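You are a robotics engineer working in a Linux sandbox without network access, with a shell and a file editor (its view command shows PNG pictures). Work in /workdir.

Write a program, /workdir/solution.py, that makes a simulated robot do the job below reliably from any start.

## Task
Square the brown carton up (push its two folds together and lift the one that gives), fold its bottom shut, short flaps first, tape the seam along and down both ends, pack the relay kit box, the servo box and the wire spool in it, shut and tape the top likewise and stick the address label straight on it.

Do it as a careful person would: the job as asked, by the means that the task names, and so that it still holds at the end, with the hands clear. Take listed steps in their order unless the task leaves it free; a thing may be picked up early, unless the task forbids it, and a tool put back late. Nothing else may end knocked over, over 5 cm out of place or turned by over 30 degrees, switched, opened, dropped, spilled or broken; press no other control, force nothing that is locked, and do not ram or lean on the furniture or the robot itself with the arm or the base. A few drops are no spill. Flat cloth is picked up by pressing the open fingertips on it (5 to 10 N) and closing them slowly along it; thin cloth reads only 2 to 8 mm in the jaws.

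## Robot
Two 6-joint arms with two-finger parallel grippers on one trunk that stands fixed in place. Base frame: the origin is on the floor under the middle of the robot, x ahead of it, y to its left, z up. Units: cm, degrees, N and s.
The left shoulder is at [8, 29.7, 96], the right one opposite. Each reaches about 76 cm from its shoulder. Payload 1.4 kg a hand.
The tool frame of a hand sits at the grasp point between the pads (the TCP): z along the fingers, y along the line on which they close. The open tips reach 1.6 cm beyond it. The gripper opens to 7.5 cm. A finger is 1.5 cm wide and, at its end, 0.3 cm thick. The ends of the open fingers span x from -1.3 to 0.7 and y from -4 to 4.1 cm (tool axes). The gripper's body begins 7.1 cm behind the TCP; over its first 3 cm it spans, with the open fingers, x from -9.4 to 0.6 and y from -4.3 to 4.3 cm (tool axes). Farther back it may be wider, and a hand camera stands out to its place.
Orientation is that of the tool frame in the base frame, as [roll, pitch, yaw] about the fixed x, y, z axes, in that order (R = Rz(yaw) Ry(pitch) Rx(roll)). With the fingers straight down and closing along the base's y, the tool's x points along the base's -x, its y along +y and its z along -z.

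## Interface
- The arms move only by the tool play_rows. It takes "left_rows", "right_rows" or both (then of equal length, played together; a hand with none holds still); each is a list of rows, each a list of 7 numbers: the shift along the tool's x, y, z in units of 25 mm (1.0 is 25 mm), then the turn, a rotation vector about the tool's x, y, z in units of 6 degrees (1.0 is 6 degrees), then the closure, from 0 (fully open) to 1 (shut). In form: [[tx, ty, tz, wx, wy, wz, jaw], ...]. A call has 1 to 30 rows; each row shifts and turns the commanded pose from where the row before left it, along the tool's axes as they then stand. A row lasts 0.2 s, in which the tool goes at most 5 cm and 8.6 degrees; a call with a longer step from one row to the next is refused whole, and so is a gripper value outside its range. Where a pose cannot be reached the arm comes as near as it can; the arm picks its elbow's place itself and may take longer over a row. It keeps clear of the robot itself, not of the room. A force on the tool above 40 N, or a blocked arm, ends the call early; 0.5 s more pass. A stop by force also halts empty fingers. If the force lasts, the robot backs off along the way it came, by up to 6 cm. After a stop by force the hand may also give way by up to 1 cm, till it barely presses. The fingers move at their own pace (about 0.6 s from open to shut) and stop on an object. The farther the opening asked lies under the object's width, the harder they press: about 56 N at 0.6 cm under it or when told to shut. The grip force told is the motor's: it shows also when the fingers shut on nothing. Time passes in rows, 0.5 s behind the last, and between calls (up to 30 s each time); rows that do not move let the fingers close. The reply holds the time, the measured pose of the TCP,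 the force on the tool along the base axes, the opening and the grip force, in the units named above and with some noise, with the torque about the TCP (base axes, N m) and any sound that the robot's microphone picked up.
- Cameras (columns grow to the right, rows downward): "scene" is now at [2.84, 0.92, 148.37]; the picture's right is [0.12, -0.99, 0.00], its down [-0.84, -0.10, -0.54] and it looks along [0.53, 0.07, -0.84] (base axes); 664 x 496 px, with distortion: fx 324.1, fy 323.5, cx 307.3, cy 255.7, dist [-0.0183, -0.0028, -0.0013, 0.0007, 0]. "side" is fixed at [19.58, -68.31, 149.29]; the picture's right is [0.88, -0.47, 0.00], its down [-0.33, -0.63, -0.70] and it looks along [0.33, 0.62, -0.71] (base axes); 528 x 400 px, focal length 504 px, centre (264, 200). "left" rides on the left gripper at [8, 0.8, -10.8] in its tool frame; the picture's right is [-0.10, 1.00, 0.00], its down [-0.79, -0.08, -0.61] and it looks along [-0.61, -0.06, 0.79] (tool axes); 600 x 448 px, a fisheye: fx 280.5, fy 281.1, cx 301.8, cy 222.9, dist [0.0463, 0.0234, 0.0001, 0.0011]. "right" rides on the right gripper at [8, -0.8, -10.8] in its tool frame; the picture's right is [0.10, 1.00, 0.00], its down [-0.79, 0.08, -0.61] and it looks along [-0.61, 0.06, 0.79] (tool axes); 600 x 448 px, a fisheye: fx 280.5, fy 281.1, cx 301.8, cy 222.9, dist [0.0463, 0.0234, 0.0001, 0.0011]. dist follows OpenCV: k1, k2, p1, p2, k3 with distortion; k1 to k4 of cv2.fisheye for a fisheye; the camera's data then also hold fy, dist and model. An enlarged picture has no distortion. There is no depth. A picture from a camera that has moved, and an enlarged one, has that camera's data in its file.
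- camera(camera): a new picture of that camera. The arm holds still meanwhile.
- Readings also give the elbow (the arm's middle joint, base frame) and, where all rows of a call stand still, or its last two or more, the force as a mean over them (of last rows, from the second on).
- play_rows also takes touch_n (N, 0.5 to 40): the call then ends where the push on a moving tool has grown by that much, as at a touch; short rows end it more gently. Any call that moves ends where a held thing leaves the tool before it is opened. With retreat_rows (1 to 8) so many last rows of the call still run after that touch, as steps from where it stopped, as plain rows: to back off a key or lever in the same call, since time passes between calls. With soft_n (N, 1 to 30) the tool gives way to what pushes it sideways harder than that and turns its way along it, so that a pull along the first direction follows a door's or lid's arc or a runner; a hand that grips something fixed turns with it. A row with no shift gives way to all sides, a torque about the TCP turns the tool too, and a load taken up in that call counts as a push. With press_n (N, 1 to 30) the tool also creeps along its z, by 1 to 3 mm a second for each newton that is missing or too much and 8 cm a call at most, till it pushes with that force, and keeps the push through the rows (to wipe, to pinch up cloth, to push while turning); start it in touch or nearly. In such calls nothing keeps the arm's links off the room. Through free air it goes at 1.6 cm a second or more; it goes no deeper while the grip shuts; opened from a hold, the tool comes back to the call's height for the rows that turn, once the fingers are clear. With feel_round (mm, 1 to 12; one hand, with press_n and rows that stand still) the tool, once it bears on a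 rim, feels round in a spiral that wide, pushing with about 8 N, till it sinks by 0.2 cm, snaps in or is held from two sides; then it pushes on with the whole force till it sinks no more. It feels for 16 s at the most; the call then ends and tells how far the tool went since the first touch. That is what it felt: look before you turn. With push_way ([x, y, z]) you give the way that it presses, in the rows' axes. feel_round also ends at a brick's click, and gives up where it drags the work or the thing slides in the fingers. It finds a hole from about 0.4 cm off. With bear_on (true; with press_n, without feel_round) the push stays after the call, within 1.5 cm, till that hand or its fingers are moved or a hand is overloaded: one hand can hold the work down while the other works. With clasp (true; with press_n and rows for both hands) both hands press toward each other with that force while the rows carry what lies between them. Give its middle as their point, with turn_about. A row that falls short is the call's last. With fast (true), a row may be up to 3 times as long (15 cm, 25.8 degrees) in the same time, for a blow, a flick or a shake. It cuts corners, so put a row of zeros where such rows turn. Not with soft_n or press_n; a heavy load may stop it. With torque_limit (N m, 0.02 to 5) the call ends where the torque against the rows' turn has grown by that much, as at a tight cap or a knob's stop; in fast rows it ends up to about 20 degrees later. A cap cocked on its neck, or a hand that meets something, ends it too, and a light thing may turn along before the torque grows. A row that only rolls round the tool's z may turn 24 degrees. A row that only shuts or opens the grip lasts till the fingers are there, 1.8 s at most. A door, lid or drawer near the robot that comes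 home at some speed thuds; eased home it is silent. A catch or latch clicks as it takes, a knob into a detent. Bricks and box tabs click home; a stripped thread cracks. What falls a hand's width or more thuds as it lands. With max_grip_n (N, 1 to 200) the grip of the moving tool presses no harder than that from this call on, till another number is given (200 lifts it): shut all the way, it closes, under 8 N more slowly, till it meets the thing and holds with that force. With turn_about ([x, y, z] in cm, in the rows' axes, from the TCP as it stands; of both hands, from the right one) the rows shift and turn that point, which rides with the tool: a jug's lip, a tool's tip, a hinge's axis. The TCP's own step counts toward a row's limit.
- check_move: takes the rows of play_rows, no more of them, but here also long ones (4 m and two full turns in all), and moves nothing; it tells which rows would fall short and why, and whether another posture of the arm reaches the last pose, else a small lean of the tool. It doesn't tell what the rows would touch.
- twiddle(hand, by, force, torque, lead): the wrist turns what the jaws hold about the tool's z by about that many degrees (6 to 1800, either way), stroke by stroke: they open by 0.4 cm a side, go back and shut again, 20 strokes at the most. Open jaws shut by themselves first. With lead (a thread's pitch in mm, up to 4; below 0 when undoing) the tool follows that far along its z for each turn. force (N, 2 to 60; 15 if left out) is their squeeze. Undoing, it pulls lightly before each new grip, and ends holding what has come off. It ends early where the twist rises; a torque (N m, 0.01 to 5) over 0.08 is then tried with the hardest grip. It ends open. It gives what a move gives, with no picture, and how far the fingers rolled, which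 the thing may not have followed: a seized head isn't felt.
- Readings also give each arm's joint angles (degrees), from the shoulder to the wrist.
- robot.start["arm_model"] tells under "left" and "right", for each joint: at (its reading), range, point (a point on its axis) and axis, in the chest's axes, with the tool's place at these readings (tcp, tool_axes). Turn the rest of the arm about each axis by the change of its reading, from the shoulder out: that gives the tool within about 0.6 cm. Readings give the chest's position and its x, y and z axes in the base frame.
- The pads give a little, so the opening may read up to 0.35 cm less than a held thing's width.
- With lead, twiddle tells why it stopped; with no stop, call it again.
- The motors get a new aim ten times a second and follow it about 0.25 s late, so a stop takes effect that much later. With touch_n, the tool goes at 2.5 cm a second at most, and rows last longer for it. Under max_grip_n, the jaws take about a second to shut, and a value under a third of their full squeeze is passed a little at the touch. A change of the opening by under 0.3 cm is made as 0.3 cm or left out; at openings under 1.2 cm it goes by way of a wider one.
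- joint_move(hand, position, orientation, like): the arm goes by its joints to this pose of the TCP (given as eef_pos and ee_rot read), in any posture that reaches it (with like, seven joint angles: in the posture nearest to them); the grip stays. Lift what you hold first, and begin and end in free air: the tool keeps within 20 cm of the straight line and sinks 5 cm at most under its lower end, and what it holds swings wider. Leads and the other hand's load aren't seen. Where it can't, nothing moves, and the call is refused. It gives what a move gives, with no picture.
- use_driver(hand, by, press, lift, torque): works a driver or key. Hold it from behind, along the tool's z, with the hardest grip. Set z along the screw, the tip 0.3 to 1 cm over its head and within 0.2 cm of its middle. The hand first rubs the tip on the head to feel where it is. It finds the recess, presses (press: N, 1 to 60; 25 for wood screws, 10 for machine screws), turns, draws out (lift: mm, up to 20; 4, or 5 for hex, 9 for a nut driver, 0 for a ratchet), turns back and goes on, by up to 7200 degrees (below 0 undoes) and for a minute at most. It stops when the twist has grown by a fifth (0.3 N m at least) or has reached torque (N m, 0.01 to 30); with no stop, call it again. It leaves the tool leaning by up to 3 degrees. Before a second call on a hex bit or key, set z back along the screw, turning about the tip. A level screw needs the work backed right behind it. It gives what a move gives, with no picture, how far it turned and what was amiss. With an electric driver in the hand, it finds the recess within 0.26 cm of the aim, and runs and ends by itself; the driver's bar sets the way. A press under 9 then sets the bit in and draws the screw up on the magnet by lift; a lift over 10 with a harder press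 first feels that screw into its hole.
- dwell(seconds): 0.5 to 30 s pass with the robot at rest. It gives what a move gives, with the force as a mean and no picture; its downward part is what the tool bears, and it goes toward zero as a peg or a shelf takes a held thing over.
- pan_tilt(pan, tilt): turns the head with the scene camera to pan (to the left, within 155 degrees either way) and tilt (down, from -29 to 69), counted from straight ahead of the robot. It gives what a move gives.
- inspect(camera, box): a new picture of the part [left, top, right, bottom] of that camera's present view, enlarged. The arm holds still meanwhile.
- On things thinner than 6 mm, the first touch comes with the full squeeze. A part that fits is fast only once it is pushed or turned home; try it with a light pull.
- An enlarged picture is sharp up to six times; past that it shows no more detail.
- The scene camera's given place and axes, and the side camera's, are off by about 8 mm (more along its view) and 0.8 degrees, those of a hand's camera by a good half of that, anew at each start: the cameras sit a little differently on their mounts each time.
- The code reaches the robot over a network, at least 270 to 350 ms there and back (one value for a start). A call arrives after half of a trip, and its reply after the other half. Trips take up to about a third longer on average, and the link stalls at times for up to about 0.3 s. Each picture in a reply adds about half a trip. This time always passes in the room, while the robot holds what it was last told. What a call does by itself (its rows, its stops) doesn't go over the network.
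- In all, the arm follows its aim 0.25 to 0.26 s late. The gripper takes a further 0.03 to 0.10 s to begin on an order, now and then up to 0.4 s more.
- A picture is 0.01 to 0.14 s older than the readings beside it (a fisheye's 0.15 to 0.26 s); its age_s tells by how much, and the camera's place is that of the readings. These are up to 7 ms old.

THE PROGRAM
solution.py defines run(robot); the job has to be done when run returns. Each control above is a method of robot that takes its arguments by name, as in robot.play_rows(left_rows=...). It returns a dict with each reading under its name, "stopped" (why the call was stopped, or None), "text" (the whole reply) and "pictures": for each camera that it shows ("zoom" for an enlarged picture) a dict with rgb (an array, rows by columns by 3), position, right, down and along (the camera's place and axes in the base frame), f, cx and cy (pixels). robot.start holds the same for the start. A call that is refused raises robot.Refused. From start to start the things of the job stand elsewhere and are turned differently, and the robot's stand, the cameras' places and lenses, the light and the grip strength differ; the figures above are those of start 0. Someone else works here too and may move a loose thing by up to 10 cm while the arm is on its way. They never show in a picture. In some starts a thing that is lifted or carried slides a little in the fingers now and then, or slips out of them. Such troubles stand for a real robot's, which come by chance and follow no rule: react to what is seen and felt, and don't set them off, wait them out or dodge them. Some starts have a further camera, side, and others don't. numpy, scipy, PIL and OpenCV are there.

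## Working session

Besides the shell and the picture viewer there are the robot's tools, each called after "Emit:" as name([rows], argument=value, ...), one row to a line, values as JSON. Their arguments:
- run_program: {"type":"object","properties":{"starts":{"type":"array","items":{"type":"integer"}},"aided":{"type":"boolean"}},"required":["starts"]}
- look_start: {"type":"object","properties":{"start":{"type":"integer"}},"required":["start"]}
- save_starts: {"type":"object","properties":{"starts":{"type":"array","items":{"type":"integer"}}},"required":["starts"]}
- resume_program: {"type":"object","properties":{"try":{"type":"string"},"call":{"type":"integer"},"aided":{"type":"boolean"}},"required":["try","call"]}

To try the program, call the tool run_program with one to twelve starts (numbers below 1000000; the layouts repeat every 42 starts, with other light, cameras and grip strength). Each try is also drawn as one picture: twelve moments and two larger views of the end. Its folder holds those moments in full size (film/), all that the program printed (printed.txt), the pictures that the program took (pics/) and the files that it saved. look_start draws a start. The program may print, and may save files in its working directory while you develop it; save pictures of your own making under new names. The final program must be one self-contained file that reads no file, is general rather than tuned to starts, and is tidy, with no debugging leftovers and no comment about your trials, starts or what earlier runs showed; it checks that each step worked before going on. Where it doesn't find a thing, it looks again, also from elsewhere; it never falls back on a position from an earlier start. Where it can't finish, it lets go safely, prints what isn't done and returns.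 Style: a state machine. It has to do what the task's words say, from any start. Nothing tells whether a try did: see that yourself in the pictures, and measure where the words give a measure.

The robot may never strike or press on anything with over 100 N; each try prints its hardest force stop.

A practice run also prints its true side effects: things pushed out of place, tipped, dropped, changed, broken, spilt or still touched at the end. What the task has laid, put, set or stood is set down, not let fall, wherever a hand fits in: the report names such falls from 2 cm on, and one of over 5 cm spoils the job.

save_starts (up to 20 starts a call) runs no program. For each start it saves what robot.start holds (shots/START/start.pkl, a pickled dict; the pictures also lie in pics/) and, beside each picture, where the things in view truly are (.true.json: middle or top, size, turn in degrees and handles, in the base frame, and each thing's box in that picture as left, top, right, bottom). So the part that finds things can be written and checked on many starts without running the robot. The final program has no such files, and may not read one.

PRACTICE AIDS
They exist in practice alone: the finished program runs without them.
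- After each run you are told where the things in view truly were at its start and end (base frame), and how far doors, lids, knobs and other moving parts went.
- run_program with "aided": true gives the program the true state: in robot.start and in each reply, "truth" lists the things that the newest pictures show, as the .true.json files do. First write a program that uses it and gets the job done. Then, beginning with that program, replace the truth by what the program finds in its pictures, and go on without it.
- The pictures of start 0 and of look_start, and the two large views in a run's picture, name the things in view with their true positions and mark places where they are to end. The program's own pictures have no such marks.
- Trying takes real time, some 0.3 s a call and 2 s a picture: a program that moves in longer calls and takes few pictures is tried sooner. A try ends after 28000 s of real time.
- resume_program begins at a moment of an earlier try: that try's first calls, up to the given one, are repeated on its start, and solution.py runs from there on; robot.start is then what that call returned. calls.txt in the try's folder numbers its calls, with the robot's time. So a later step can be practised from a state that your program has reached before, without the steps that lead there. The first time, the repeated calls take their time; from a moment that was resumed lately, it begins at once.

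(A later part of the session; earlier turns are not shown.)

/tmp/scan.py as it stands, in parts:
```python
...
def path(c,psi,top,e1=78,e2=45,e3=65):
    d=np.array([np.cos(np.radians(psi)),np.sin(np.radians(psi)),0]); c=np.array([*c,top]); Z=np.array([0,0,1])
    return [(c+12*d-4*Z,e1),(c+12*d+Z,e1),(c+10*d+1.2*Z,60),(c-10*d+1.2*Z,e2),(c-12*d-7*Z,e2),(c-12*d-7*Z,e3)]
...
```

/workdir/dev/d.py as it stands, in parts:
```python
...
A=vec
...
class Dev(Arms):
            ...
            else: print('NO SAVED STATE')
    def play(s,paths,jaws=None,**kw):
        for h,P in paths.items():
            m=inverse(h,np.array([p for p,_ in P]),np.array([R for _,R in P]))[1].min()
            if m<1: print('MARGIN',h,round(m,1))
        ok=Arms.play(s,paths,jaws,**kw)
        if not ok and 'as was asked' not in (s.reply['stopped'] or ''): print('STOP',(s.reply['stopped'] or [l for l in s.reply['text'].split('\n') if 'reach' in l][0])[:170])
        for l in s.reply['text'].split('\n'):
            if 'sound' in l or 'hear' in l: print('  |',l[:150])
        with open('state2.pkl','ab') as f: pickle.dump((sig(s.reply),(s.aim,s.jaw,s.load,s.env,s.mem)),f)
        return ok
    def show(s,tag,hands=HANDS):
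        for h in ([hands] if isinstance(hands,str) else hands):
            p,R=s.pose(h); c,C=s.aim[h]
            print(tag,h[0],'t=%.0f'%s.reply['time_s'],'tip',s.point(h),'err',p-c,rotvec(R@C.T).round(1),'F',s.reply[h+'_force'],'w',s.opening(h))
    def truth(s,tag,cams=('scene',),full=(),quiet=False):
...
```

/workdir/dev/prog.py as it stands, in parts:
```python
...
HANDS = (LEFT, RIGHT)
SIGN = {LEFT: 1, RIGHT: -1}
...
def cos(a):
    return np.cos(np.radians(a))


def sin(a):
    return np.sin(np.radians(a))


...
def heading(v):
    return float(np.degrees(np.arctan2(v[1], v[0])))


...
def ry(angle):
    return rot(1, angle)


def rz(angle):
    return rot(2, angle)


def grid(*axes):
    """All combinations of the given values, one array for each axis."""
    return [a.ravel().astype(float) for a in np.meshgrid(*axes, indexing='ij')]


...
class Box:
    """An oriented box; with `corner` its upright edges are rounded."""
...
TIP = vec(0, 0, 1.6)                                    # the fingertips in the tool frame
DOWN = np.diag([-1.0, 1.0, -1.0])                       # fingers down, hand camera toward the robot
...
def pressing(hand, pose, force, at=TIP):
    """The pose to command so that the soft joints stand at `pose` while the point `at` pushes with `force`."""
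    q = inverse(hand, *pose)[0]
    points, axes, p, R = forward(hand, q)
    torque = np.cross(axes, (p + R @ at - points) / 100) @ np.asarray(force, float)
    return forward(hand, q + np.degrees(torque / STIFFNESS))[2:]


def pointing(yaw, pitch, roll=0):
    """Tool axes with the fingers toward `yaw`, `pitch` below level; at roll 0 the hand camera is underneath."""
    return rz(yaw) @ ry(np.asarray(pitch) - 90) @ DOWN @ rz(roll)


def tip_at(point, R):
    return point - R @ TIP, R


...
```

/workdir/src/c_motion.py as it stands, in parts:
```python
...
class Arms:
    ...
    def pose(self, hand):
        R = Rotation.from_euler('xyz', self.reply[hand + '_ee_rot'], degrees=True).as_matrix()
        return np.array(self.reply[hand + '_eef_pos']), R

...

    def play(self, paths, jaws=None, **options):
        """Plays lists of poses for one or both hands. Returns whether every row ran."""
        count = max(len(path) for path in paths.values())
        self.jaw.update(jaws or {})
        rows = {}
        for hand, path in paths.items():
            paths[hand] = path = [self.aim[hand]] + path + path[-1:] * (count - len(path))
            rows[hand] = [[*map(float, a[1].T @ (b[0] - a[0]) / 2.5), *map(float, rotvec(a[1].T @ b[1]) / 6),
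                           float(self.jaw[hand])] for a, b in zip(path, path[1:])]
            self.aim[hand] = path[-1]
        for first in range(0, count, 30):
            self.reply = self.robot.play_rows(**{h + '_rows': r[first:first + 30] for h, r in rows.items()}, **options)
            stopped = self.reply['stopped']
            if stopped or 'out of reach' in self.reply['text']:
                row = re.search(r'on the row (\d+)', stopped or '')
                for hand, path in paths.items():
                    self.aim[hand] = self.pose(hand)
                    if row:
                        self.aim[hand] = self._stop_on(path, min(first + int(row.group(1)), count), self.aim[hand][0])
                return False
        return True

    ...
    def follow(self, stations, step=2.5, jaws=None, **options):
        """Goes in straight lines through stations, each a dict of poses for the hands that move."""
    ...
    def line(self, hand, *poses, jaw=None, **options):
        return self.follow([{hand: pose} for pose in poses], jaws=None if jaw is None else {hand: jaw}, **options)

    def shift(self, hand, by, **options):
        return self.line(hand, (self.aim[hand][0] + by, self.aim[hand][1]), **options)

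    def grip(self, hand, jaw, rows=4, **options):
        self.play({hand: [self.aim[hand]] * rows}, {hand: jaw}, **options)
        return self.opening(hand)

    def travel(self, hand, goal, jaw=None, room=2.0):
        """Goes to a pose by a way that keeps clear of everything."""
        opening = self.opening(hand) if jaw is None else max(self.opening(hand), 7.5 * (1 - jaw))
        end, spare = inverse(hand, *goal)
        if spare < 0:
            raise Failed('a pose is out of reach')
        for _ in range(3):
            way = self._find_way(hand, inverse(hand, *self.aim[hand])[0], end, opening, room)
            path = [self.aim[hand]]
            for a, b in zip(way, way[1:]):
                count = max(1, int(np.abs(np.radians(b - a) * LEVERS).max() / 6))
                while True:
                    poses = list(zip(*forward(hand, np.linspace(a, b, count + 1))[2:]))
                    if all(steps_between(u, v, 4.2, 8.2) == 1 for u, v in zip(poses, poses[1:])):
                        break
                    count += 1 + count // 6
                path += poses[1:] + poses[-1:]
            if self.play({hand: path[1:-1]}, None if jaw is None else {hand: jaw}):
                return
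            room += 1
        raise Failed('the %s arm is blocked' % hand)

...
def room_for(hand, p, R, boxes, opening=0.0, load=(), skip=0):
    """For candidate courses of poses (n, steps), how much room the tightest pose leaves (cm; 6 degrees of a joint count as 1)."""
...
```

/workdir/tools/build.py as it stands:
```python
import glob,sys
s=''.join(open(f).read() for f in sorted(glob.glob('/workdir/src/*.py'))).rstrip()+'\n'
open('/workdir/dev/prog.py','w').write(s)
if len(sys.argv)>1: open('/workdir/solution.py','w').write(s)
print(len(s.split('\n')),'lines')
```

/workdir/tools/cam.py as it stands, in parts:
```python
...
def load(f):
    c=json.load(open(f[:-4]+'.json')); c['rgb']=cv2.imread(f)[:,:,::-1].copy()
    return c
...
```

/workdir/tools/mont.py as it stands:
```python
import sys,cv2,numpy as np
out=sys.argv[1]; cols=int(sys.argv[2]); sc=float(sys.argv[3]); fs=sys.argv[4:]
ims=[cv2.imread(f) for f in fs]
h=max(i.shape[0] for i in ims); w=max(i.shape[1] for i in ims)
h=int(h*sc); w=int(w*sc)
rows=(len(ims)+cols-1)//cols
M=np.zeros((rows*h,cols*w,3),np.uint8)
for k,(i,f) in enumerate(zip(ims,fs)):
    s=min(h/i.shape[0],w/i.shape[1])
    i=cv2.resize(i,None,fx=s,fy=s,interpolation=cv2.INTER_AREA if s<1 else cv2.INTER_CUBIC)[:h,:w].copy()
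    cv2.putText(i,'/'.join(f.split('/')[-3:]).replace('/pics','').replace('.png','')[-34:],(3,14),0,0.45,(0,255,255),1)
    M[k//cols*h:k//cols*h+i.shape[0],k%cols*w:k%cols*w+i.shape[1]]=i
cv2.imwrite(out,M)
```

```bash
cd /workdir
cat > dev/ex.py <<'E'
from d import *
def others(b): return [v for k,v in b.env.items() if k!='carton']
def park(b,hands=HANDS):
    for h in hands: b.travel(h,tip_at(A(32,28*SIGN[h],101),pointing(-20*SIGN[h],60)))
def yaw_by_flap(b,c1,psi1,ks=(0,90,180,270),ztop=99.1):
    c,a,d=b.truth('pre',quiet=True); psi0=heading(-d)
    t=np.linspace(0,1,5); F=rz(psi0+(psi1-psi0)*t); Cc=c+(A(*c1,c[2])-c)*t[:,None]
    best=(-9,)
    for h in HANDS:
        k,al,lean,fl=grid(ks,(-3,0,3),range(-60,61,10),(0,180))
        half=np.where(k%180==0,10.8,7.8); G=rz(k-90)
        P=(G@np.stack([al,half,0*k+ztop-1.7-c[2]],-1)[...,None])[...,0]; Rl=G@ry(lean)@DOWN@rz(fl)
        p=Cc[None]+np.einsum('tij,nj->nti',F,P); R=F[None]@Rl[:,None]
        r=np.minimum(room_for(h,p,R,others(b),3),4)-np.abs(lean)/100; i=r.argmax(); print(h,r[i],k[i],al[i],lean[i],fl[i])
        if r[i]>best[0]: best=(r[i],h,p[i],R[i])
    _,h,p,R=best
    b.travel(h,(p[0]-4.5*R[0][:,2],R[0]),jaw=.5); b.line(h,(p[0],R[0]),step=1.5); b.grip(h,1)
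    b.line(h,*zip(p+[0,0,.2],R),step=1.5); b.grip(h,.6); b.line(h,(p[-1]-5*R[-1][:,2],R[-1])); return b.truth('yawed')
def arc(hinge,n,ang,r=5.5):
    ang=np.array(ang,float)[:,None]; return hinge+r*(cos(ang)*Z-sin(ang)*n)+.4*(cos(ang)*n+sin(ang)*Z)
def choose(b,h,P,n,boxes,lean=.3):
    yaw,pit,roll=grid(range(-180,180,15),range(30,91,10),range(-90,91,30)); R=pointing(yaw,pit,roll)
    ok=R[:,:,2]@n<-lean; yaw,pit,roll,R=yaw[ok],pit[ok],roll[ok],R[ok]
    r=room_for(h,P[None]-(R@TIP)[:,None],R[:,None],others(b)+boxes,0,skip=8)
    i=r.argmax(); print(h,round(r[i],1),yaw[i],pit[i],roll[i]); return R[i]
E
cat > solution.py <<'E'
import sys; sys.path.insert(0,'/workdir/dev')
from ex import *
def run(robot):
    b=Dev(robot)
    c,a,d=b.truth('start'); top=A(c[0],c[1],91.5); w=np.cross(Z,d)
    H={h:top+SIGN[h]*d*10.4 for h in HANDS}; N={h:SIGN[h]*d for h in HANDS}; R={}
    for h in HANDS:
        B=[Box(top+s*7.7*w+[0,0,3.75],[10.5,.2,3.9],np.c_[d,w,Z]) for s in (1,-1)]+[Box(H[h]+[0,0,-5],[.2,7.5,5],np.c_[d,w,Z]),Box(top-N[h]*10,[10,30,40],np.c_[d,w,Z])]
        R[h]=choose(b,h,arc(H[h],N[h],[-15,20,60,95,130]),N[h],B)
        b.travel(h,tip_at(arc(H[h],N[h],[-20])[0]+N[h],R[h]),jaw=1)
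    def go(*ang,**k): b.follow([{h:tip_at(arc(H[h],N[h],[x])[0],R[h]) for h in HANDS} for x in ang],step=1.2,**k)
    go(-5,20,45,70,95); b.truth('95'); b.show('95'); go(60,30,0,-15); b.truth('back')
    go(0,30,60,95,115,135); b.truth('135'); b.show('135'); go(100,60,30,0,-15); b.truth('back')
    go(0,30,60,95,115,135); robot.dwell(seconds=10); b.truth('135 held'); go(100,60,30,0,-15); b.truth('back')
    robot.dwell(seconds=10); b.truth('later'); park(b); b.truth('end')
E
```

```text
(no output)
```

Emit:
resume_program(try="028_start11", call=94, aided=true)

```text
start 11: the program ran to its end; ended at 194 s after 21 calls; force stops 0; side effects: none; picture: runs/030_start11/film.png
truly, at the start (base frame, cm): brown carton middle [44.5, -8.5, 74.2], turned -90.0 degrees; relay kit box middle [50.6, 24.2, 75.5], turned -28.0 degrees; brown carton inside top [40.0, -8.5, 81.8], turned -90.0 degrees; servo box middle [30.6, 17.1, 75.7], turned 8.0 degrees; wire spool middle [39.3, 26.0, 75.6], turned 77.0 degrees; address label middle [55.5, 12.5, 81.5], turned -90.0 degrees; brown carton left bottom flap middle [36.0, -5.5, 74.8], turned to 0.0 degrees (shut 90.0, open 0.0); brown carton front bottom flap middle [35.6, -8.5, 74.2], turned to 0.0 degrees (shut 90.0, open 0.0); brown carton left wall middle [44.5, -5.5, 74.8], turned to 2.0 degrees (shut 90.0, open 0.0); brown carton back bottom flap middle [35.6, -23.5, 75.1], turned to 0.0 degrees (shut 90.0, open 0.0); brown carton right bottom flap middle [36.0, -26.5, 74.4], turned to -0.0 degrees (shut 90.0, open 0.0); brown carton back wall middle [44.5, -23.5, 75.1], turned to 178.0 degrees (shut 90.0, open 0.0); brown carton left top flap middle [53.0, -5.5, 74.8], turned to 0.0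 degrees (shut 90.0, open 0.0); brown carton right wall middle [44.5, -26.5, 74.4], turned to 2.0 degrees (shut 90.0, open 0.0); brown carton front top flap middle [53.4, -8.5, 74.2], turned to 0.0 degrees (shut 90.0, open 0.0); label feeder middle [58.1, 12.5, 77.7], turned -90.0 degrees
truly, at the end (base frame, cm): brown carton middle [37.3, -9.8, 86.6], turned -107.0 degrees; relay kit box middle [50.6, 24.2, 75.5], turned -28.0 degrees; brown carton inside top [44.7, -12.0, 91.1], turned -107.0 degrees; servo box middle [30.6, 17.1, 75.7], turned 8.0 degrees; wire spool middle [39.3, 26.0, 75.6], turned 77.0 degrees; address label middle [55.5, 12.5, 81.5], turned -90.0 degrees; brown carton right bottom flap middle [42.7, -18.6, 92.3], turned to 75.3 degrees (shut 90.0, open 0.0); brown carton right wall middle [41.7, -22.2, 86.6], turned to 90.5 degrees (shut 90.0, open 0.0); brown carton front bottom flap middle [37.3, -9.8, 95.5], turned to -1.4 degrees (shut 90.0, open 0.0); brown carton back bottom flap middle [52.2, -14.1, 95.5], turned to -1.4 degrees (shut 90.0, open 0.0); brown carton right top flap middle [41.7, -22.1, 78.2], turned to 0.1 degrees (shut 90.0, open 0.0); brown carton left bottom flap middle [46.7, -5.3, 91.9], turned to 81.0 degrees (shut 90.0, open 0.0); brown carton back wall middle [52.1, -14.0, 86.6], turned to 89.5 degrees (shut 90.0, open 0.0); brown carton front top flap middle [37.3, -9.8, 77.8], turned to -0.3 degrees (shut 90.0, open 0.0); brown carton left wall middle [47.8, -1.7, 86.6], turned to 90.5 degrees (shut 90.0, open 0.0); red tape gun middle [45.9, -45.1, 76.9], turned 2.0 degrees
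truly, parts that move: brown carton left bottom flap turns from 90 (shut) to 0 (open) degrees: 0 at the start, 0 to 134.3 on the way, 81 at the end; brown carton front bottom flap turns from 90 (shut) to 0 (open) degrees: 0 at the start, -1.4 to 0.6 on the way, -1.4 at the end; brown carton left wall turns from 90 (shut) to 0 (open) degrees: 2 at the start, 2 to 96.6 on the way, 90.5 at the end; brown carton back bottom flap turns from 90 (shut) to 0 (open) degrees: 0 at the start, -1.5 to 0 on the way, -1.4 at the end; brown carton right bottom flap turns from 90 (shut) to 0 (open) degrees: -0 at the start, -0 to 125.3 on the way, 75.3 at the end; brown carton back wall turns from 90 (shut) to 0 (open) degrees: 178 at the start, 83.4 to 178 on the way, 89.5 at the end; brown carton left top flap turns from 90 (shut) to 0 (open) degrees: 0 at the start, 0 to 1.2 on the way, 1.1 at the end; brown carton right wall turns from 90 (shut) to 0 (open) degrees: 2 at the start, 2 to 96.6 on the way, 90.5 at the end
start lw:97 c [ 44.  -11.9  86.6] ax [0. 0. 1.] L 72 Lz 0.00
left 0.4 -75.0 50.0 0.0
right 0.5 30.0 60.0 30.0
95 lbf:96 lw:92 rbf:90 c [ 44.6 -12.1  86.6] ax [0. 0. 1.] L 73 Lz 0.00
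95 l t=145 tip [45.76 -6.73 92.01] err [0.2 0.5 0.6] [ 0.6 -1.   0.2] F [-0.1, 5.1, 6.8] w 0.0
95 r t=145 tip [ 41.96 -17.07  91.79] err [-0.58 -0.49  0.39] [-1.2  0.6  0.8] F [-1.7, -2.6, 6.7] w 0.0
back lbf:50 lw:92 rbf:46 c [ 44.6 -12.   86.6] ax [0. 0. 1.] L 73 Lz 0.00
135 lbf:132 lw:91 rbf:124 c [ 44.6 -12.   86.6] ax [0. 0. 1.] L 73 Lz 0.00
135 l t=153 tip [45.92 -6.54 88.65] err [-0.02 -0.54  0.72] [-1.7 -0.1 -0.2] F [-1.2, -1.2, 5.4] w 0.0
135 r t=153 tip [ 41.92 -17.21  88.64] err [-0.24  0.57  0.73] [1.7 0.  0.4] F [-1.1, 1.8, 5.2] w 0.0
back lbf:71 lw:91 rbf:66 c [ 44.6 -12.   86.6] ax [0. 0. 1.] L 73 Lz 0.00
135 held lbf:134 lw:91 rbf:125 c [ 44.6 -12.   86.6] ax [0. 0. 1.] L 73 Lz 0.00
back lbf:81 lw:90 rbf:75 c [ 44.8 -12.   86.6] ax [0. 0. 1.] L 73 Lz 0.00
later lbf:81 lw:90 rbf:75 c [ 44.8 -12.   86.6] ax [0. 0. 1.] L 73 Lz 0.00
end lbf:81 lw:90 rbf:75 c [ 44.8 -12.   86.6] ax [0. 0. 1.] L 73 Lz 0.00
```

```bash
cd /workdir
tail -2 runs/030_start11/calls.txt; cat runs/023_start11/solution.py; head -c 1500 runs/023_start11/printed.txt; ls view | tail -20
```

```text
114 193.4 s play_rows
115 193.8 s camera
import sys; sys.path.insert(0,'/workdir/dev')
from lib0 import *
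from coll import *
BE=20
def g(p,psi,e): return gun(p,psi,e,BE,-1)
def run(robot):
    b=Bot(robot)
    b.cmd['right']=(np.array([40,-47.1,82.6]),aimR(2,90))
    G=mat([0,0,57]); h=np.array([49.1,-43.6,76.6])+G@[-9.2,-3.2,0]
    b.go('right',h+[0,0,5],aimR(57,90)); b.go('right',h,step=1); b.go('right',jaw=0,n=4); rel(b,'right',[0,0,8])
    T=truth(b,'turned',('scene',),full='red'); t=T['red tape gun']; G=mat([0,0,t['yaw']+4])
    h=np.array(t['handles'][0])+G@[2.8,-.3,-.2]
    b.go('right',None,aimR(-30,90)); b.go('right',h+[0,0,8]-3*G[:,0],G@gripR(BE,-1)); b.go('right',h,step=1.5); b.show('at',['right'])
    b.go('right',jaw=1,n=5); b.show('grip',['right']); rel(b,'right',[0,0,10],step=1.5)
    truth(b,'up',('scene',),full='red')
    b.play(b.line('left',*aim([42,0,80],-60,55)),b.line('right',*g([55,-17,84],-20,45)),jl=1)
    touch(b,'left',[0,0,-1],6,10); b.show('pin')
    truth(b,'up',('scene',),full='red')
    r=touch(b,'right',[0,0,-1],10,8); b.show('down',['right']); b.extra()
    truth(b,'down',('scene','side'),full='red')
if __name__=='__main__':
    G=mat([0,0,57]); h=np.array([49.1,-43.6,76.6])+G@[-9.2,-3.2,0]
    print(ik('right',h,aimR(57,90)),ik('right',h,G@gripR(BE,-1)))
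    for p in ([52,-22,84],[52,-22,76],[38,-17,76]):
        for e in (45,80,150): print(ik('right',*g(p,-20,e)))
NO SAVED STATE
turned t=23  rw:2 rtf:-0 rbf:-0 bw:178 btf:0 lbf:0 bbf:0 lw:2 C [44.5, -8.5, 74.2] yaw -90.0 tilt 0
     {'name': 'red tape gun', 'centre': [48.8, -46.6, 76.9], 'size': [30.7, 12.5, 5.8], 'yaw': 53.0, 'tilt': 0, 'foot_top_z': [74.0, 79.8], 'handles': [[44.5, -55.2, 76.9]]}
at r t=33.8 [ 45.94 -53.1   76.84] err [-0.34 -0.08  0.14] [-0.2  0.6  0.5] F [-1.3, -0.2, 1.7] w 7.49
grip r t=36.1 [ 46.12 -53.19  76.74] err [-0.16 -0.17  0.04] [-0.5  0.2  0.4] F [-0.8, 0.5, 4.3] w 2.2
up t=38  rw:2 rtf:-0 rbf:-0 bw:178 lbf:0 btf:0 bbf:0 lw:2 C [44.5, -8.5, 74.2] yaw -90.0 tilt 0
     {'name': 'red tape gun', 'centre': [48.7, -47.3, 85.1], 'size': [30.7, 12.5, 5.8], 'yaw': 54.0, 'tilt': 3, 'foot_top_z': [81.4, 88.9], 'handles': [[44.7, -55.9, 85.6]]}
pin l t=46.4 [38.21  7.45 80.32] err [-3.33  6.66  5.01] [ 6.4 10.4 19.7] F [-0.2, 0.6, 2.8] w 0.0
pin r t=46.4 [ 44.58 -41.68  89.3 ] err [  1.71 -29.09 -10.72] [-56.9 -46.9  69.2] F [5.1, -5.3, -5.8] w 2.17
up t=46  lbf:0 lw:2 fbf:0 ltf:0 rw:2 rtf:-0 rbf:-0 bw:178 C [44.5, -8.5, 74.2] yaw -90.0 tilt 0
     {'name': 'red tape gun', 'centre': [50.0, -37.6, 89.5], 'size': [30.7, 12.5, 5.8], 'yaw': 29.0, 'tilt': 29, 'foot_top_z': [82.8, 96.1], 'handles': [[42.5, -43.4, 89.3]]}
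STOP stopped in row 3 (right hand): the force on the tool changed by as much as was asked; the 
down r t=48.5 [ 44.21 -42.08  88.67] err [  1.34 -29.49   0.  ] [-57.  -45.2  71.5] F [7.3, -5.3, -4.1] w 2.17
  | right joints allow a turn about the tool's zm.png
```

```bash
cd /workdir && cat >> dev/ex.py <<'E'
BETA=20; UG=3.
def gripR(beta=BETA,flip=-1):
    z=A(sin(beta),0,-cos(beta)); y=A(0,flip,0); return np.c_[np.cross(y,z),y,z]
GB=np.array([(x,0,0,2) for x in (-4.5,-1.5)]+[(12.6+3*cos(a),3.2+3*sin(a),0,2.9) for a in range(0,360,60)]+[(19.5,-1,0,2.6),(23.45,-2.2,1.5,1.3),(23.45,-2.2,-1.5,1.3)],float)
def gload(): return np.c_[(GB[:,:3]-[UG,0,0])@gripR(),GB[:,3]]
ROLLER=A(23.45-UG,-2.2,0)@gripR(); COG=A(12-UG,1.5,0)@gripR()
def gunG(psi,e): return rz(psi)@ry(e)@rx(90)
def gun(P,psi,e): R=gunG(psi,e)@gripR(); return A(*P)-R@ROLLER,R
def gcmd(P,psi,e,f=(0,0,0),W=6.5):
    p,R=gun(P,psi,e); _,R1=pressing('right',(p,R),[0,0,W],COG)
    return pressing('right',(p,R1),f,ROLLER)
def gtrue(b):
    t=b.T.get('red tape gun')
    if not t: return None
    d=np.array(t['centre'])-t['handles'][0]; e=np.degrees(np.arctan2(-d[2],np.hypot(d[0],d[1])))+10.8
    return np.array(t['handles'][0])+gunG(t['yaw'],e)@A(23.45,-2.2,0),t['yaw'],round(e),t['tilt']
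def gmeas(b):
    p,R=b.pose('right'); G=R@gripR().T; return p+R@ROLLER,round(heading(np.cross(Z,G[:,2]))),round(np.degrees(np.arctan2(-G[2,0],G[2,1]))),round(np.degrees(np.arcsin(G[2,2])))
def get_gun(b):
    h='right'; roll=A(49.1,-43.6,76.6); P=lambda yaw:(roll+rz(yaw)@A(-9.2,-3.2,0),pointing(yaw,90))
    p,R=P(2); b.travel(h,(p+[0,0,6],R),jaw=.2); b.line(h,(p,R),step=1.5); b.grip(h,1)
    b.line(h,*[(P(y)[0]+[0,0,.5],P(y)[1]) for y in (2,20,40,57)],step=1.5); b.line(h,P(57)); b.grip(h,.2); b.shift(h,[0,0,8])
    for k in ('roll','handle','nose'): b.env.pop(k)
    b.truth('turned',('scene','side'),quiet=True); t=b.T['red tape gun']; G=rz(t['yaw']+4); p=np.array(t['handles'][0])+G@[2.8,-.3,-.2]; R=G@gripR()
    b.line(h,(b.aim[h][0],pointing(-30,90)),(p-8*R[:,2],R)); b.line(h,(p,R),step=1.5); print('gun',b.grip(h,1)); b.load[h]=gload(); b.shift(h,[0,0,10],step=1.5)
def fold_long(b,ztop=91.5):
    c,a,d=b.truth('pre',quiet=True); top=A(c[0],c[1],ztop); w=np.cross(Z,d); w*=np.sign(w[1])
    H={h:top+SIGN[h]*w*7.4+[0,0,.35] for h in HANDS}; N={h:SIGN[h]*w for h in HANDS}; R={}
    for h in HANDS:
        B=[Box(top+[0,0,-5],[10.5,7.5,5],np.c_[d,w,Z]),Box(top-N[h]*10,[30,10,40],np.c_[d,w,Z])]
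        R[h]=choose(b,h,arc(H[h],N[h],[-15,20,60,90],5),N[h],B)
        b.travel(h,tip_at(arc(H[h],N[h],[-20])[0]+N[h],R[h]),jaw=1)
    def go(*ang,**k): b.follow([{h:tip_at(arc(H[h],N[h],[x],5)[0],R[h]) for h in HANDS} for x in ang],step=1.2,**k)
    go(-5,20,45,70,90,102); b.robot.dwell(seconds=15); b.truth('long down'); b.show('down'); go(60,30,0); b.truth('long back')
E
cat > solution.py <<'E'
import sys; sys.path.insert(0,'/workdir/dev')
from ex import *
def run(robot):
    b=Dev(robot)
    yaw_by_flap(b,(48,-14),-35,(90,270)); fold_long(b)
    c,a,d=b.truth('pre',quiet=True); top=A(c[0],c[1],92.2); psi=heading(-d)
    b.travel('left',tip_at(top+8*d+[0,0,8],pointing(psi,45)),jaw=0)
    get_gun(b)
    b.line('left',tip_at(top+8*d+[0,0,1],pointing(psi,45)),step=1.5); b.truth('touch'); b.show('touch','left')
    b.line('left',pressing('left',tip_at(top+8*d+[0,0,0],pointing(psi,45)),[0,0,-8]),step=.7); b.truth('held'); b.show('held','left')
    b.travel('right',gcmd(top-16*d+[0,0,-5],psi,80)); b.shift('right',[0,0,0]); b.truth('far',('scene','side')); print(gmeas(b),gtrue(b))
E
```

```text
(no output)
```

Emit:
resume_program(try="030_start11", call=114, aided=true)

```text
start 11: the program crashed; ended at 241 s after 17 calls; force stops 0; side effects: post carton front bottom is still touched; picture: runs/031_start11/film.png
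truly, at the start (base frame, cm): brown carton middle [44.5, -8.5, 74.2], turned -90.0 degrees; relay kit box middle [50.6, 24.2, 75.5], turned -28.0 degrees; brown carton inside top [40.0, -8.5, 81.8], turned -90.0 degrees; servo box middle [30.6, 17.1, 75.7], turned 8.0 degrees; wire spool middle [39.3, 26.0, 75.6], turned 77.0 degrees; address label middle [55.5, 12.5, 81.5], turned -90.0 degrees; brown carton left bottom flap middle [36.0, -5.5, 74.8], turned to 0.0 degrees (shut 90.0, open 0.0); brown carton front bottom flap middle [35.6, -8.5, 74.2], turned to 0.0 degrees (shut 90.0, open 0.0); brown carton left wall middle [44.5, -5.5, 74.8], turned to 2.0 degrees (shut 90.0, open 0.0); brown carton back bottom flap middle [35.6, -23.5, 75.1], turned to 0.0 degrees (shut 90.0, open 0.0); brown carton right bottom flap middle [36.0, -26.5, 74.4], turned to -0.0 degrees (shut 90.0, open 0.0); brown carton back wall middle [44.5, -23.5, 75.1], turned to 178.0 degrees (shut 90.0, open 0.0); brown carton left top flap middle [53.0, -5.5, 74.8], turned to 0.0 degrees (shut 90.0, open 0.0); brown carton right wall middle [44.5, -26.5, 74.4], turned to 2.0 degrees (shut 90.0, open 0.0); brown carton front top flap middle [53.4, -8.5, 74.2], turned to 0.0 degrees (shut 90.0, open 0.0); label feeder middle [58.1, 12.5, 77.7], turned -90.0 degrees
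truly, at the end (base frame, cm): brown carton middle [53.7, -17.5, 87.2], turned -72.0 degrees; relay kit box middle [50.6, 24.2, 75.5], turned -28.0 degrees; servo box middle [30.6, 17.1, 75.7], turned 8.0 degrees; wire spool middle [39.3, 26.0, 75.6], turned 77.0 degrees; address label middle [55.5, 12.5, 81.5], turned -90.0 degrees; brown carton front bottom flap middle [55.1, -17.0, 95.9], turned to 16.9 degrees (shut 90.0, open 0.0); brown carton left bottom flap middle [59.1, -8.6, 92.0], turned to 83.0 degrees (shut 90.0, open 0.0); brown carton left wall middle [57.8, -5.0, 86.9], turned to 89.1 degrees (shut 90.0, open 0.0); brown carton back bottom flap middle [68.8, -12.8, 95.4], turned to -1.3 degrees (shut 90.0, open 0.0); brown carton right bottom flap middle [63.5, -21.7, 92.4], turned to 77.8 degrees (shut 90.0, open 0.0); brown carton back wall middle [68.4, -12.9, 86.6], turned to 90.9 degrees (shut 90.0, open 0.0); brown carton left top flap middle [57.4, -5.1, 78.4], turned to -1.2 degrees (shut 90.0, open 0.0); brown carton front top flap middle [53.4, -17.6, 78.3], turned to 0.8 degrees (shut 90.0, open 0.0); brown carton right wall middle [64.4, -25.4, 86.9], turned to 89.1 degrees (shut 90.0, open 0.0); brown carton right top flap middle [64.0, -25.4, 78.4], turned to 0.7 degrees (shut 90.0, open 0.0); label feeder middle [58.1, 12.5, 77.7], turned -90.0 degrees
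truly, parts that move: brown carton left bottom flap turns from 90 (shut) to 0 (open) degrees: 0 at the start, 0 to 134.3 on the way, 83 at the end; brown carton front bottom flap turns from 90 (shut) to 0 (open) degrees: 0 at the start, -3.3 to 19.7 on the way, 16.9 at the end; brown carton left wall turns from 90 (shut) to 0 (open) degrees: 2 at the start, 2 to 96.6 on the way, 89.1 at the end; brown carton back bottom flap turns from 90 (shut) to 0 (open) degrees: 0 at the start, -1.5 to 0 on the way, -1.3 at the end; brown carton right bottom flap turns from 90 (shut) to 0 (open) degrees: -0 at the start, -0 to 125.3 on the way, 77.8 at the end; brown carton back wall turns from 90 (shut) to 0 (open) degrees: 178 at the start, 83.4 to 178 on the way, 90.9 at the end; brown carton left top flap turns from 90 (shut) to 0 (open) degrees: 0 at the start, -1.3 to 1.2 on the way, -1.2 at the end; brown carton right wall turns from 90 (shut) to 0 (open) degrees: 2 at the start, 2 to 96.6 on the way, 89.1 at the end
left 3.5 270.0 3.0 50.0 180.0
right -0.539017090183402 270.0 3.0 0.0 0.0
yawed lbf:81 lw:87 rbf:75 c [ 49.3 -14.9  86.6] ax [0. 0. 1.] L 140 Lz 0.00
left 1.4 -75.0 30.0 -30.0
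right 2.8 45.0 60.0 90.0
long down fbf:20 ftf:2 lbf:83 lw:89 rbf:80 rtf:2 c [ 60.2 -18.5  86.6] ax [0. 0. 1.] L 111 Lz 0.00
down l t=220 tip [ 51.9  -14.65  97.8 ] err [ 1.02 -1.47  6.32] [-9.7 -7.  -3. ] F [-6.9, 10.6, 28.0] w 0.27
down r t=220 tip [ 47.03 -16.47  91.53] err [-0.66  0.25  0.33] [0.6 0.9 1.4] F [1.0, -1.6, 2.4] w 0.0
long back fbf:17 lbf:83 lw:89 rbf:78 c [ 61.1 -15.2  86.9] ax [0.04 0.01 1.  ] L 108 Lz 0.00
Traceback (most recent call last):
  File "solution.py", line 7, in run
    b.travel('left',tip_at(top+8*d+[0,0,8],pointing(psi,45)),jaw=0)
    ~~~~~~~~^^^^^^^^^^^^^^^^^^^^^^^^^^^^^^^^^^^^^^^^^^^^^^^^^^^^^^^
  File "/workdir/dev/prog.py", line 304, in travel
    raise Failed('a pose is out of reach')
prog.Failed: a pose is out of reach
```

```bash
cd /workdir && python3 - <<'E'
s=open('src/c_motion.py').read()
s=s.replace("""        self.jaw.update(jaws or {})
        rows = {}
""","""        before, rows = dict(self.jaw), {}
        self.jaw.update(jaws or {})
""").replace("def play(self, paths, jaws=None, **options):","def play(self, paths, jaws=None, jaws_from=0, **options):")
s=s.replace("""                           float(self.jaw[hand])] for a, b in zip(path, path[1:])]""","""                           float((before if k < jaws_from else self.jaw)[hand])]
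                          for k, (a, b) in enumerate(zip(path, path[1:]))]""")
s=s.replace("if self.play({hand: path[1:-1]}, None if jaw is None else {hand: jaw}):","if self.play({hand: path[1:]}, None if jaw is None else {hand: jaw}, max(0, len(path) - 4)):")
open('src/c_motion.py','w').write(s)
s=open('dev/ex.py').read()
s=s.replace("r=np.minimum(room_for(h,p,R,others(b),3),4)-np.abs(lean)/100;","r=np.minimum(np.minimum(room_for(h,p,R,others(b),3),room_for(h,p[:,:1],R[:,:1],[b.env['carton']],3,skip=22)),2)-np.abs(lean)/100;")
s=s.replace("b.line(h,(p[-1]-5*R[-1][:,2],R[-1]))","b.line(h,(p[-1]-4*R[-1][:,2]+[0,0,2],R[-1]))")
open('dev/ex.py','w').write(s)
E
python3 tools/build.py
```

```text
385 lines
```

Emit:
resume_program(try="030_start11", call=114, aided=true)

```text
start 11: the program crashed; ended at 194 s after 1 calls; force stops 0; side effects: none; picture: runs/032_start11/film.png
truly, at the start (base frame, cm): brown carton middle [44.5, -8.5, 74.2], turned -90.0 degrees; relay kit box middle [50.6, 24.2, 75.5], turned -28.0 degrees; brown carton inside top [40.0, -8.5, 81.8], turned -90.0 degrees; servo box middle [30.6, 17.1, 75.7], turned 8.0 degrees; wire spool middle [39.3, 26.0, 75.6], turned 77.0 degrees; address label middle [55.5, 12.5, 81.5], turned -90.0 degrees; brown carton left bottom flap middle [36.0, -5.5, 74.8], turned to 0.0 degrees (shut 90.0, open 0.0); brown carton front bottom flap middle [35.6, -8.5, 74.2], turned to 0.0 degrees (shut 90.0, open 0.0); brown carton left wall middle [44.5, -5.5, 74.8], turned to 2.0 degrees (shut 90.0, open 0.0); brown carton back bottom flap middle [35.6, -23.5, 75.1], turned to 0.0 degrees (shut 90.0, open 0.0); brown carton right bottom flap middle [36.0, -26.5, 74.4], turned to -0.0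 degrees (shut 90.0, open 0.0); brown carton back wall middle [44.5, -23.5, 75.1], turned to 178.0 degrees (shut 90.0, open 0.0); brown carton left top flap middle [53.0, -5.5, 74.8], turned to 0.0 degrees (shut 90.0, open 0.0); brown carton right wall middle [44.5, -26.5, 74.4], turned to 2.0 degrees (shut 90.0, open 0.0); brown carton front top flap middle [53.4, -8.5, 74.2], turned to 0.0 degrees (shut 90.0, open 0.0); label feeder middle [58.1, 12.5, 77.7], turned -90.0 degrees
truly, at the end (base frame, cm): brown carton middle [37.3, -9.8, 86.6], turned -107.0 degrees; relay kit box middle [50.6, 24.2, 75.5], turned -28.0 degrees; brown carton inside top [44.7, -12.0, 91.1], turned -107.0 degrees; servo box middle [30.6, 17.1, 75.7], turned 8.0 degrees; wire spool middle [39.3, 26.0, 75.6], turned 77.0 degrees; address label middle [55.5, 12.5, 81.5], turned -90.0 degrees; brown carton right bottom flap middle [42.7, -18.6, 92.3], turned to 75.3 degrees (shut 90.0, open 0.0); brown carton right wall middle [41.7, -22.2, 86.6], turned to 90.5 degrees (shut 90.0, open 0.0); brown carton front bottom flap middle [37.3, -9.8, 95.5], turned to -1.4 degrees (shut 90.0, open 0.0); brown carton back bottom flap middle [52.2, -14.1, 95.5], turned to -1.4 degrees (shut 90.0, open 0.0); brown carton right top flap middle [41.7, -22.1, 78.2], turned to 0.1 degrees (shut 90.0, open 0.0); brown carton left bottom flap middle [46.7, -5.3, 91.9], turned to 81.0 degrees (shut 90.0, open 0.0); brown carton back wall middle [52.1, -14.0, 86.6], turned to 89.5 degrees (shut 90.0, open 0.0); brown carton front top flap middle [37.3, -9.8, 77.8], turned to -0.3 degrees (shut 90.0, open 0.0); brown carton left wall middle [47.8, -1.7, 86.6], turned to 90.5 degrees (shut 90.0, open 0.0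); red tape gun middle [45.9, -45.1, 76.9], turned 2.0 degrees
truly, parts that move: brown carton left bottom flap turns from 90 (shut) to 0 (open) degrees: 0 at the start, 0 to 81 on the way, 81 at the end; brown carton front bottom flap turns from 90 (shut) to 0 (open) degrees: 0 at the start, -1.4 to 0 on the way, -1.4 at the end; brown carton left wall turns from 90 (shut) to 0 (open) degrees: 2 at the start, 2 to 90.5 on the way, 90.5 at the end; brown carton back bottom flap turns from 90 (shut) to 0 (open) degrees: 0 at the start, -1.4 to 0 on the way, -1.4 at the end; brown carton right bottom flap turns from 90 (shut) to 0 (open) degrees: -0 at the start, -0 to 75.3 on the way, 75.3 at the end; brown carton back wall turns from 90 (shut) to 0 (open) degrees: 178 at the start, 89.5 to 178 on the way, 89.5 at the end; brown carton left top flap turns from 90 (shut) to 0 (open) degrees: 0 at the start, 0 to 0 on the way, 0 at the end; brown carton right wall turns from 90 (shut) to 0 (open) degrees: 2 at the start, 2 to 90.5 on the way, 90.5 at the end
left 1.2273248498966218 270.0 3.0 50.0 180.0
right -0.539017090183402 270.0 3.0 0.0 0.0
Traceback (most recent call last):
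  File "solution.py", line 5, in run
    yaw_by_flap(b,(48,-14),-35,(90,270)); fold_long(b)
    ~~~~~~~~~~~^^^^^^^^^^^^^^^^^^^^^^^^^
  File "/workdir/dev/ex.py", line 17, in yaw_by_flap
    b.travel(h,(p[0]-4.5*R[0][:,2],R[0]),jaw=.5); b.line(h,(p[0],R[0]),step=1.5); b.grip(h,1)
    ~~~~~~~~^^^^^^^^^^^^^^^^^^^^^^^^^^^^^^^^^^^^
  File "/workdir/dev/prog.py", line 317, in travel
    if self.play({hand: path[1:]}, None if jaw is None else {hand: jaw}, max(0, len(path) - 4)):
       ~~~~~~~~~^^^^^^^^^^^^^^^^^^^^^^^^^^^^^^^^^^^^^^^^^^^^^^^^^^^^^^^^^^^^^^^^^^^^^^^^^^^^^^^
TypeError: Dev.play() takes from 2 to 3 positional arguments but 4 were given
```

```bash
cd /workdir && sed -i 's/def play(s,paths,jaws=None,\*\*kw):/def play(s,paths,jaws=None,*a,**kw):/; s/ok=Arms.play(s,paths,jaws,\*\*kw)/ok=Arms.play(s,paths,jaws,*a,**kw)/' dev/d.py
```

```text
(no output)
```

Emit:
resume_program(try="030_start11", call=114, aided=true)

```text
start 11: the program ran to its end; ended at 291 s after 40 calls; force stops 0; side effects: post carton left bottom is still touched; post gun is still touched; post carton back bottom is still touched; picture: runs/033_start11/film.png
truly, at the start (base frame, cm): brown carton middle [44.5, -8.5, 74.2], turned -90.0 degrees; relay kit box middle [50.6, 24.2, 75.5], turned -28.0 degrees; brown carton inside top [40.0, -8.5, 81.8], turned -90.0 degrees; servo box middle [30.6, 17.1, 75.7], turned 8.0 degrees; wire spool middle [39.3, 26.0, 75.6], turned 77.0 degrees; address label middle [55.5, 12.5, 81.5], turned -90.0 degrees; brown carton left bottom flap middle [36.0, -5.5, 74.8], turned to 0.0 degrees (shut 90.0, open 0.0); brown carton front bottom flap middle [35.6, -8.5, 74.2], turned to 0.0 degrees (shut 90.0, open 0.0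); brown carton left wall middle [44.5, -5.5, 74.8], turned to 2.0 degrees (shut 90.0, open 0.0); brown carton back bottom flap middle [35.6, -23.5, 75.1], turned to 0.0 degrees (shut 90.0, open 0.0); brown carton right bottom flap middle [36.0, -26.5, 74.4], turned to -0.0 degrees (shut 90.0, open 0.0); brown carton back wall middle [44.5, -23.5, 75.1], turned to 178.0 degrees (shut 90.0, open 0.0); brown carton left top flap middle [53.0, -5.5, 74.8], turned to 0.0 degrees (shut 90.0, open 0.0); brown carton right wall middle [44.5, -26.5, 74.4], turned to 2.0 degrees (shut 90.0, open 0.0); brown carton front top flap middle [53.4, -8.5, 74.2], turned to 0.0 degrees (shut 90.0, open 0.0); label feeder middle [58.1, 12.5, 77.7], turned -90.0 degrees
truly, at the end (base frame, cm): brown carton middle [36.7, -18.3, 86.8], turned -52.0 degrees; relay kit box middle [50.6, 24.2, 75.5], turned -28.0 degrees; servo box middle [30.6, 17.1, 75.7], turned 8.0 degrees; wire spool middle [39.3, 26.0, 75.6], turned 77.0 degrees; address label middle [55.5, 12.5, 81.5], turned -90.0 degrees; brown carton left bottom flap middle [38.3, -8.1, 89.9], turned to 113.6 degrees (shut 90.0, open 0.0); brown carton left wall middle [36.2, -5.3, 86.7], turned to 88.6 degrees (shut 90.0, open 0.0); red tape gun middle [63.4, -22.0, 100.8], turned -12.0 degrees; brown carton back bottom flap middle [48.7, -9.2, 95.5], turned to 5.1 degrees (shut 90.0, open 0.0); brown carton back wall middle [49.0, -9.0, 86.7], turned to 91.4 degrees (shut 90.0, open 0.0); brown carton front bottom flap middle [36.8, -18.2, 95.7], turned to 1.0 degrees (shut 90.0, open 0.0); brown carton right bottom flap middle [47.3, -19.1, 92.4], turned to 74.7 degrees (shut 90.0, open 0.0); brown carton left top flap middle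 [36.2, -5.4, 78.2], turned to 1.1 degrees (shut 90.0, open 0.0); brown carton front top flap middle [36.6, -18.4, 77.9], turned to -0.4 degrees (shut 90.0, open 0.0); brown carton right wall middle [49.5, -22.0, 86.7], turned to 88.6 degrees (shut 90.0, open 0.0); brown carton right top flap middle [49.4, -22.1, 78.3], turned to 0.0 degrees (shut 90.0, open 0.0)
truly, parts that move: brown carton left bottom flap turns from 90 (shut) to 0 (open) degrees: 0 at the start, 0 to 113.6 on the way, 113.6 at the end; brown carton front bottom flap turns from 90 (shut) to 0 (open) degrees: 0 at the start, -3.5 to 1.2 on the way, 1 at the end; brown carton left wall turns from 90 (shut) to 0 (open) degrees: 2 at the start, 2 to 90.6 on the way, 88.6 at the end; brown carton back bottom flap turns from 90 (shut) to 0 (open) degrees: 0 at the start, -1.4 to 17.6 on the way, 5.1 at the end; brown carton right bottom flap turns from 90 (shut) to 0 (open) degrees: -0 at the start, -0 to 78.8 on the way, 74.7 at the end; brown carton back wall turns from 90 (shut) to 0 (open) degrees: 178 at the start, 89.4 to 178 on the way, 91.4 at the end; brown carton left top flap turns from 90 (shut) to 0 (open) degrees: 0 at the start, 0 to 1.1 on the way, 1.1 at the end; brown carton right wall turns from 90 (shut) to 0 (open) degrees: 2 at the start, 2 to 90.6 on the way, 88.6 at the end
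left 1.2273248498966218 270.0 3.0 50.0 180.0
right -0.539017090183402 270.0 3.0 0.0 0.0
yawed lbf:81 lw:87 rbf:75 c [ 49.4 -14.8  86.6] ax [0. 0. 1.] L 140 Lz 0.00
left 1.4 -75.0 30.0 -30.0
right 2.8 45.0 60.0 90.0
long down bbf:18 btf:4 ftf:-2 lbf:83 lw:91 rbf:79 c [ 51.  -14.7  86.6] ax [0. 0. 1.] L 133 Lz 0.00
down l t=221 tip [ 55.39 -11.4   94.13] err [4.17 1.45 2.82] [-1.1 -9.9  5.6] F [10.2, 16.5, 16.4] w 0.0
down r t=221 tip [ 43.23 -18.35  90.87] err [-4.37 -1.64 -0.22] [-4.3  9.2  1.9] F [-10.3, -15.5, 25.9] w 0.0
long back bbf:7 lbf:81 lw:90 rbf:75 c [ 48.7 -13.5  86.6] ax [0. 0. 1.] L 153 Lz 0.00
MARGIN right -5.9
STOP right hand out of reach, approached as far as the arm can: row 15 (row 15: joint 4 at its end (1 is at the shoulder); short by 0.2 cm and 4.0 degrees)
MARGIN right -1.8
gun 2.2
touch bbf:6 lbf:81 lw:89 rbf:75 c [ 48.8 -13.6  86.6] ax [0. 0. 1.] L 153 Lz 0.00
touch l t=277 tip [41.31 -9.48 93.31] err [-0.19  0.41  0.12] [0.5 0.3 0.6] F [0.2, 0.1, 2.6] w 7.49
held bbf:5 lbf:113 lw:89 rbf:75 c [ 43.6 -13.8  86.6] ax [0. 0. 1.] L 132 Lz 0.00
held l t=280 tip [40.69 -9.06 91.05] err [ 0.69 -0.61  1.01] [-2.4 -2.4  0.7] F [0.4, 0.0, 4.4] w 7.49
far bbf:5 lbf:114 lw:89 rbf:75 c [ 42.8 -13.6  86.7] ax [0.   0.01 1.  ] L 129 Lz 0.00
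(array([ 63.66, -20.69,  86.62]), -26, 78, -2) (array([ 61.46, -21.08,  86.36]), -12.0, 83, 92)
```

```bash
cd /workdir && ls runs/033_start11/pics | tr '\n' ' '; cat runs/033_start11/calls.txt | sed -n '115,135p' | tr '\n' ';'; f=(runs/033_start11/pics/*scene.png); python3 tools/mont.py view/m.png 2 1 ${f[1]} ${f[3]} ${f[4]} ${f[-1]}
```

```text
149_scene.json 149_scene.png 157_scene.json 157_scene.png 158_scene.json 158_scene.png 165_scene.json 165_scene.png 167_scene.json 167_scene.png 168_scene.json 168_scene.png 178_scene.json 178_scene.png 179_side.json 179_side.png 186_scene.json 186_scene.png 188_scene.json 188_scene.png 192_scene.json 192_scene.png 193_side.json 193_side.png 115 193.8 s camera;116 197.6 s play_rows;117 199.1 s play_rows;118 200.9 s play_rows;119 205.2 s play_rows;120 207.1 s play_rows;121 208.6 s play_rows;122 208.9 s camera;123 209.4 s camera;124 214.6 s play_rows;125 217.8 s play_rows;126 221.1 s play_rows;127 236.9 s dwell;128 237.3 s camera;129 240.3 s play_rows;130 240.7 s camera;131 241.3 s camera;132 245.3 s play_rows;133 248.8 s play_rows;134 250.6 s play_rows;135 252.7 s play_rows;
```

View /workdir/view/m.png

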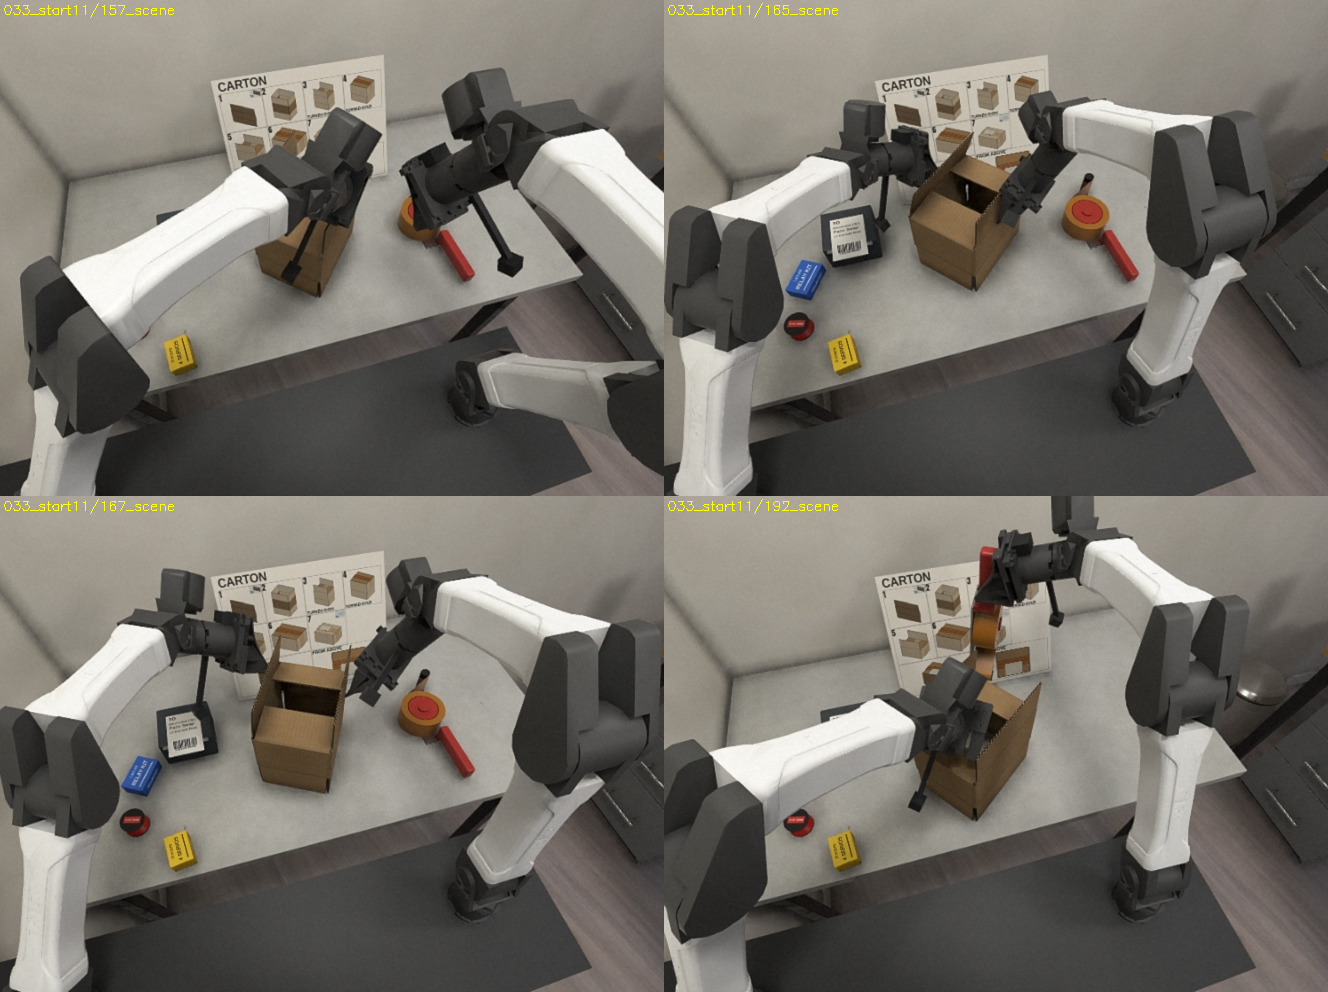

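```bash
cd /workdir
cat > solution.py <<'E'
import sys; sys.path.insert(0,'/workdir/dev')
from ex import *
def run(robot):
    b=Dev(robot)
    c,a,d=b.truth('start'); top=A(c[0],c[1],91.5); w=np.cross(Z,d)
    H={h:top+SIGN[h]*d*10.4 for h in HANDS}; N={h:SIGN[h]*d for h in HANDS}; R={}
    for h in HANDS:
        B=[Box(top+s*7.7*w+[0,0,3.75],[10.5,.2,3.9],np.c_[d,w,Z]) for s in (1,-1)]+[Box(H[h]+[0,0,-5],[.2,7.5,5],np.c_[d,w,Z]),Box(top-N[h]*10,[10,30,40],np.c_[d,w,Z])]
        R[h]=choose(b,h,arc(H[h],N[h],[60,95,130,155],4),N[h],B,-.2)
        b.travel(h,tip_at(H[h]+[0,0,9]-3*N[h],R[h]),jaw=1)
    def go(*ang,**k): b.follow([{h:tip_at(arc(H[h],N[h],[x],4)[0],R[h]) for h in HANDS} for x in ang],step=1.2,**k)
    go(50,70,95,115,135); b.truth('135'); robot.dwell(seconds=30); go(100,60); b.truth('back')
    go(95,115,135,150); b.truth('150'); b.show('150'); go(165); b.truth('165'); b.show('165'); go(135,100,60); b.truth('back')
    park(b); b.truth('end')
E
```

```text
(no output)
```

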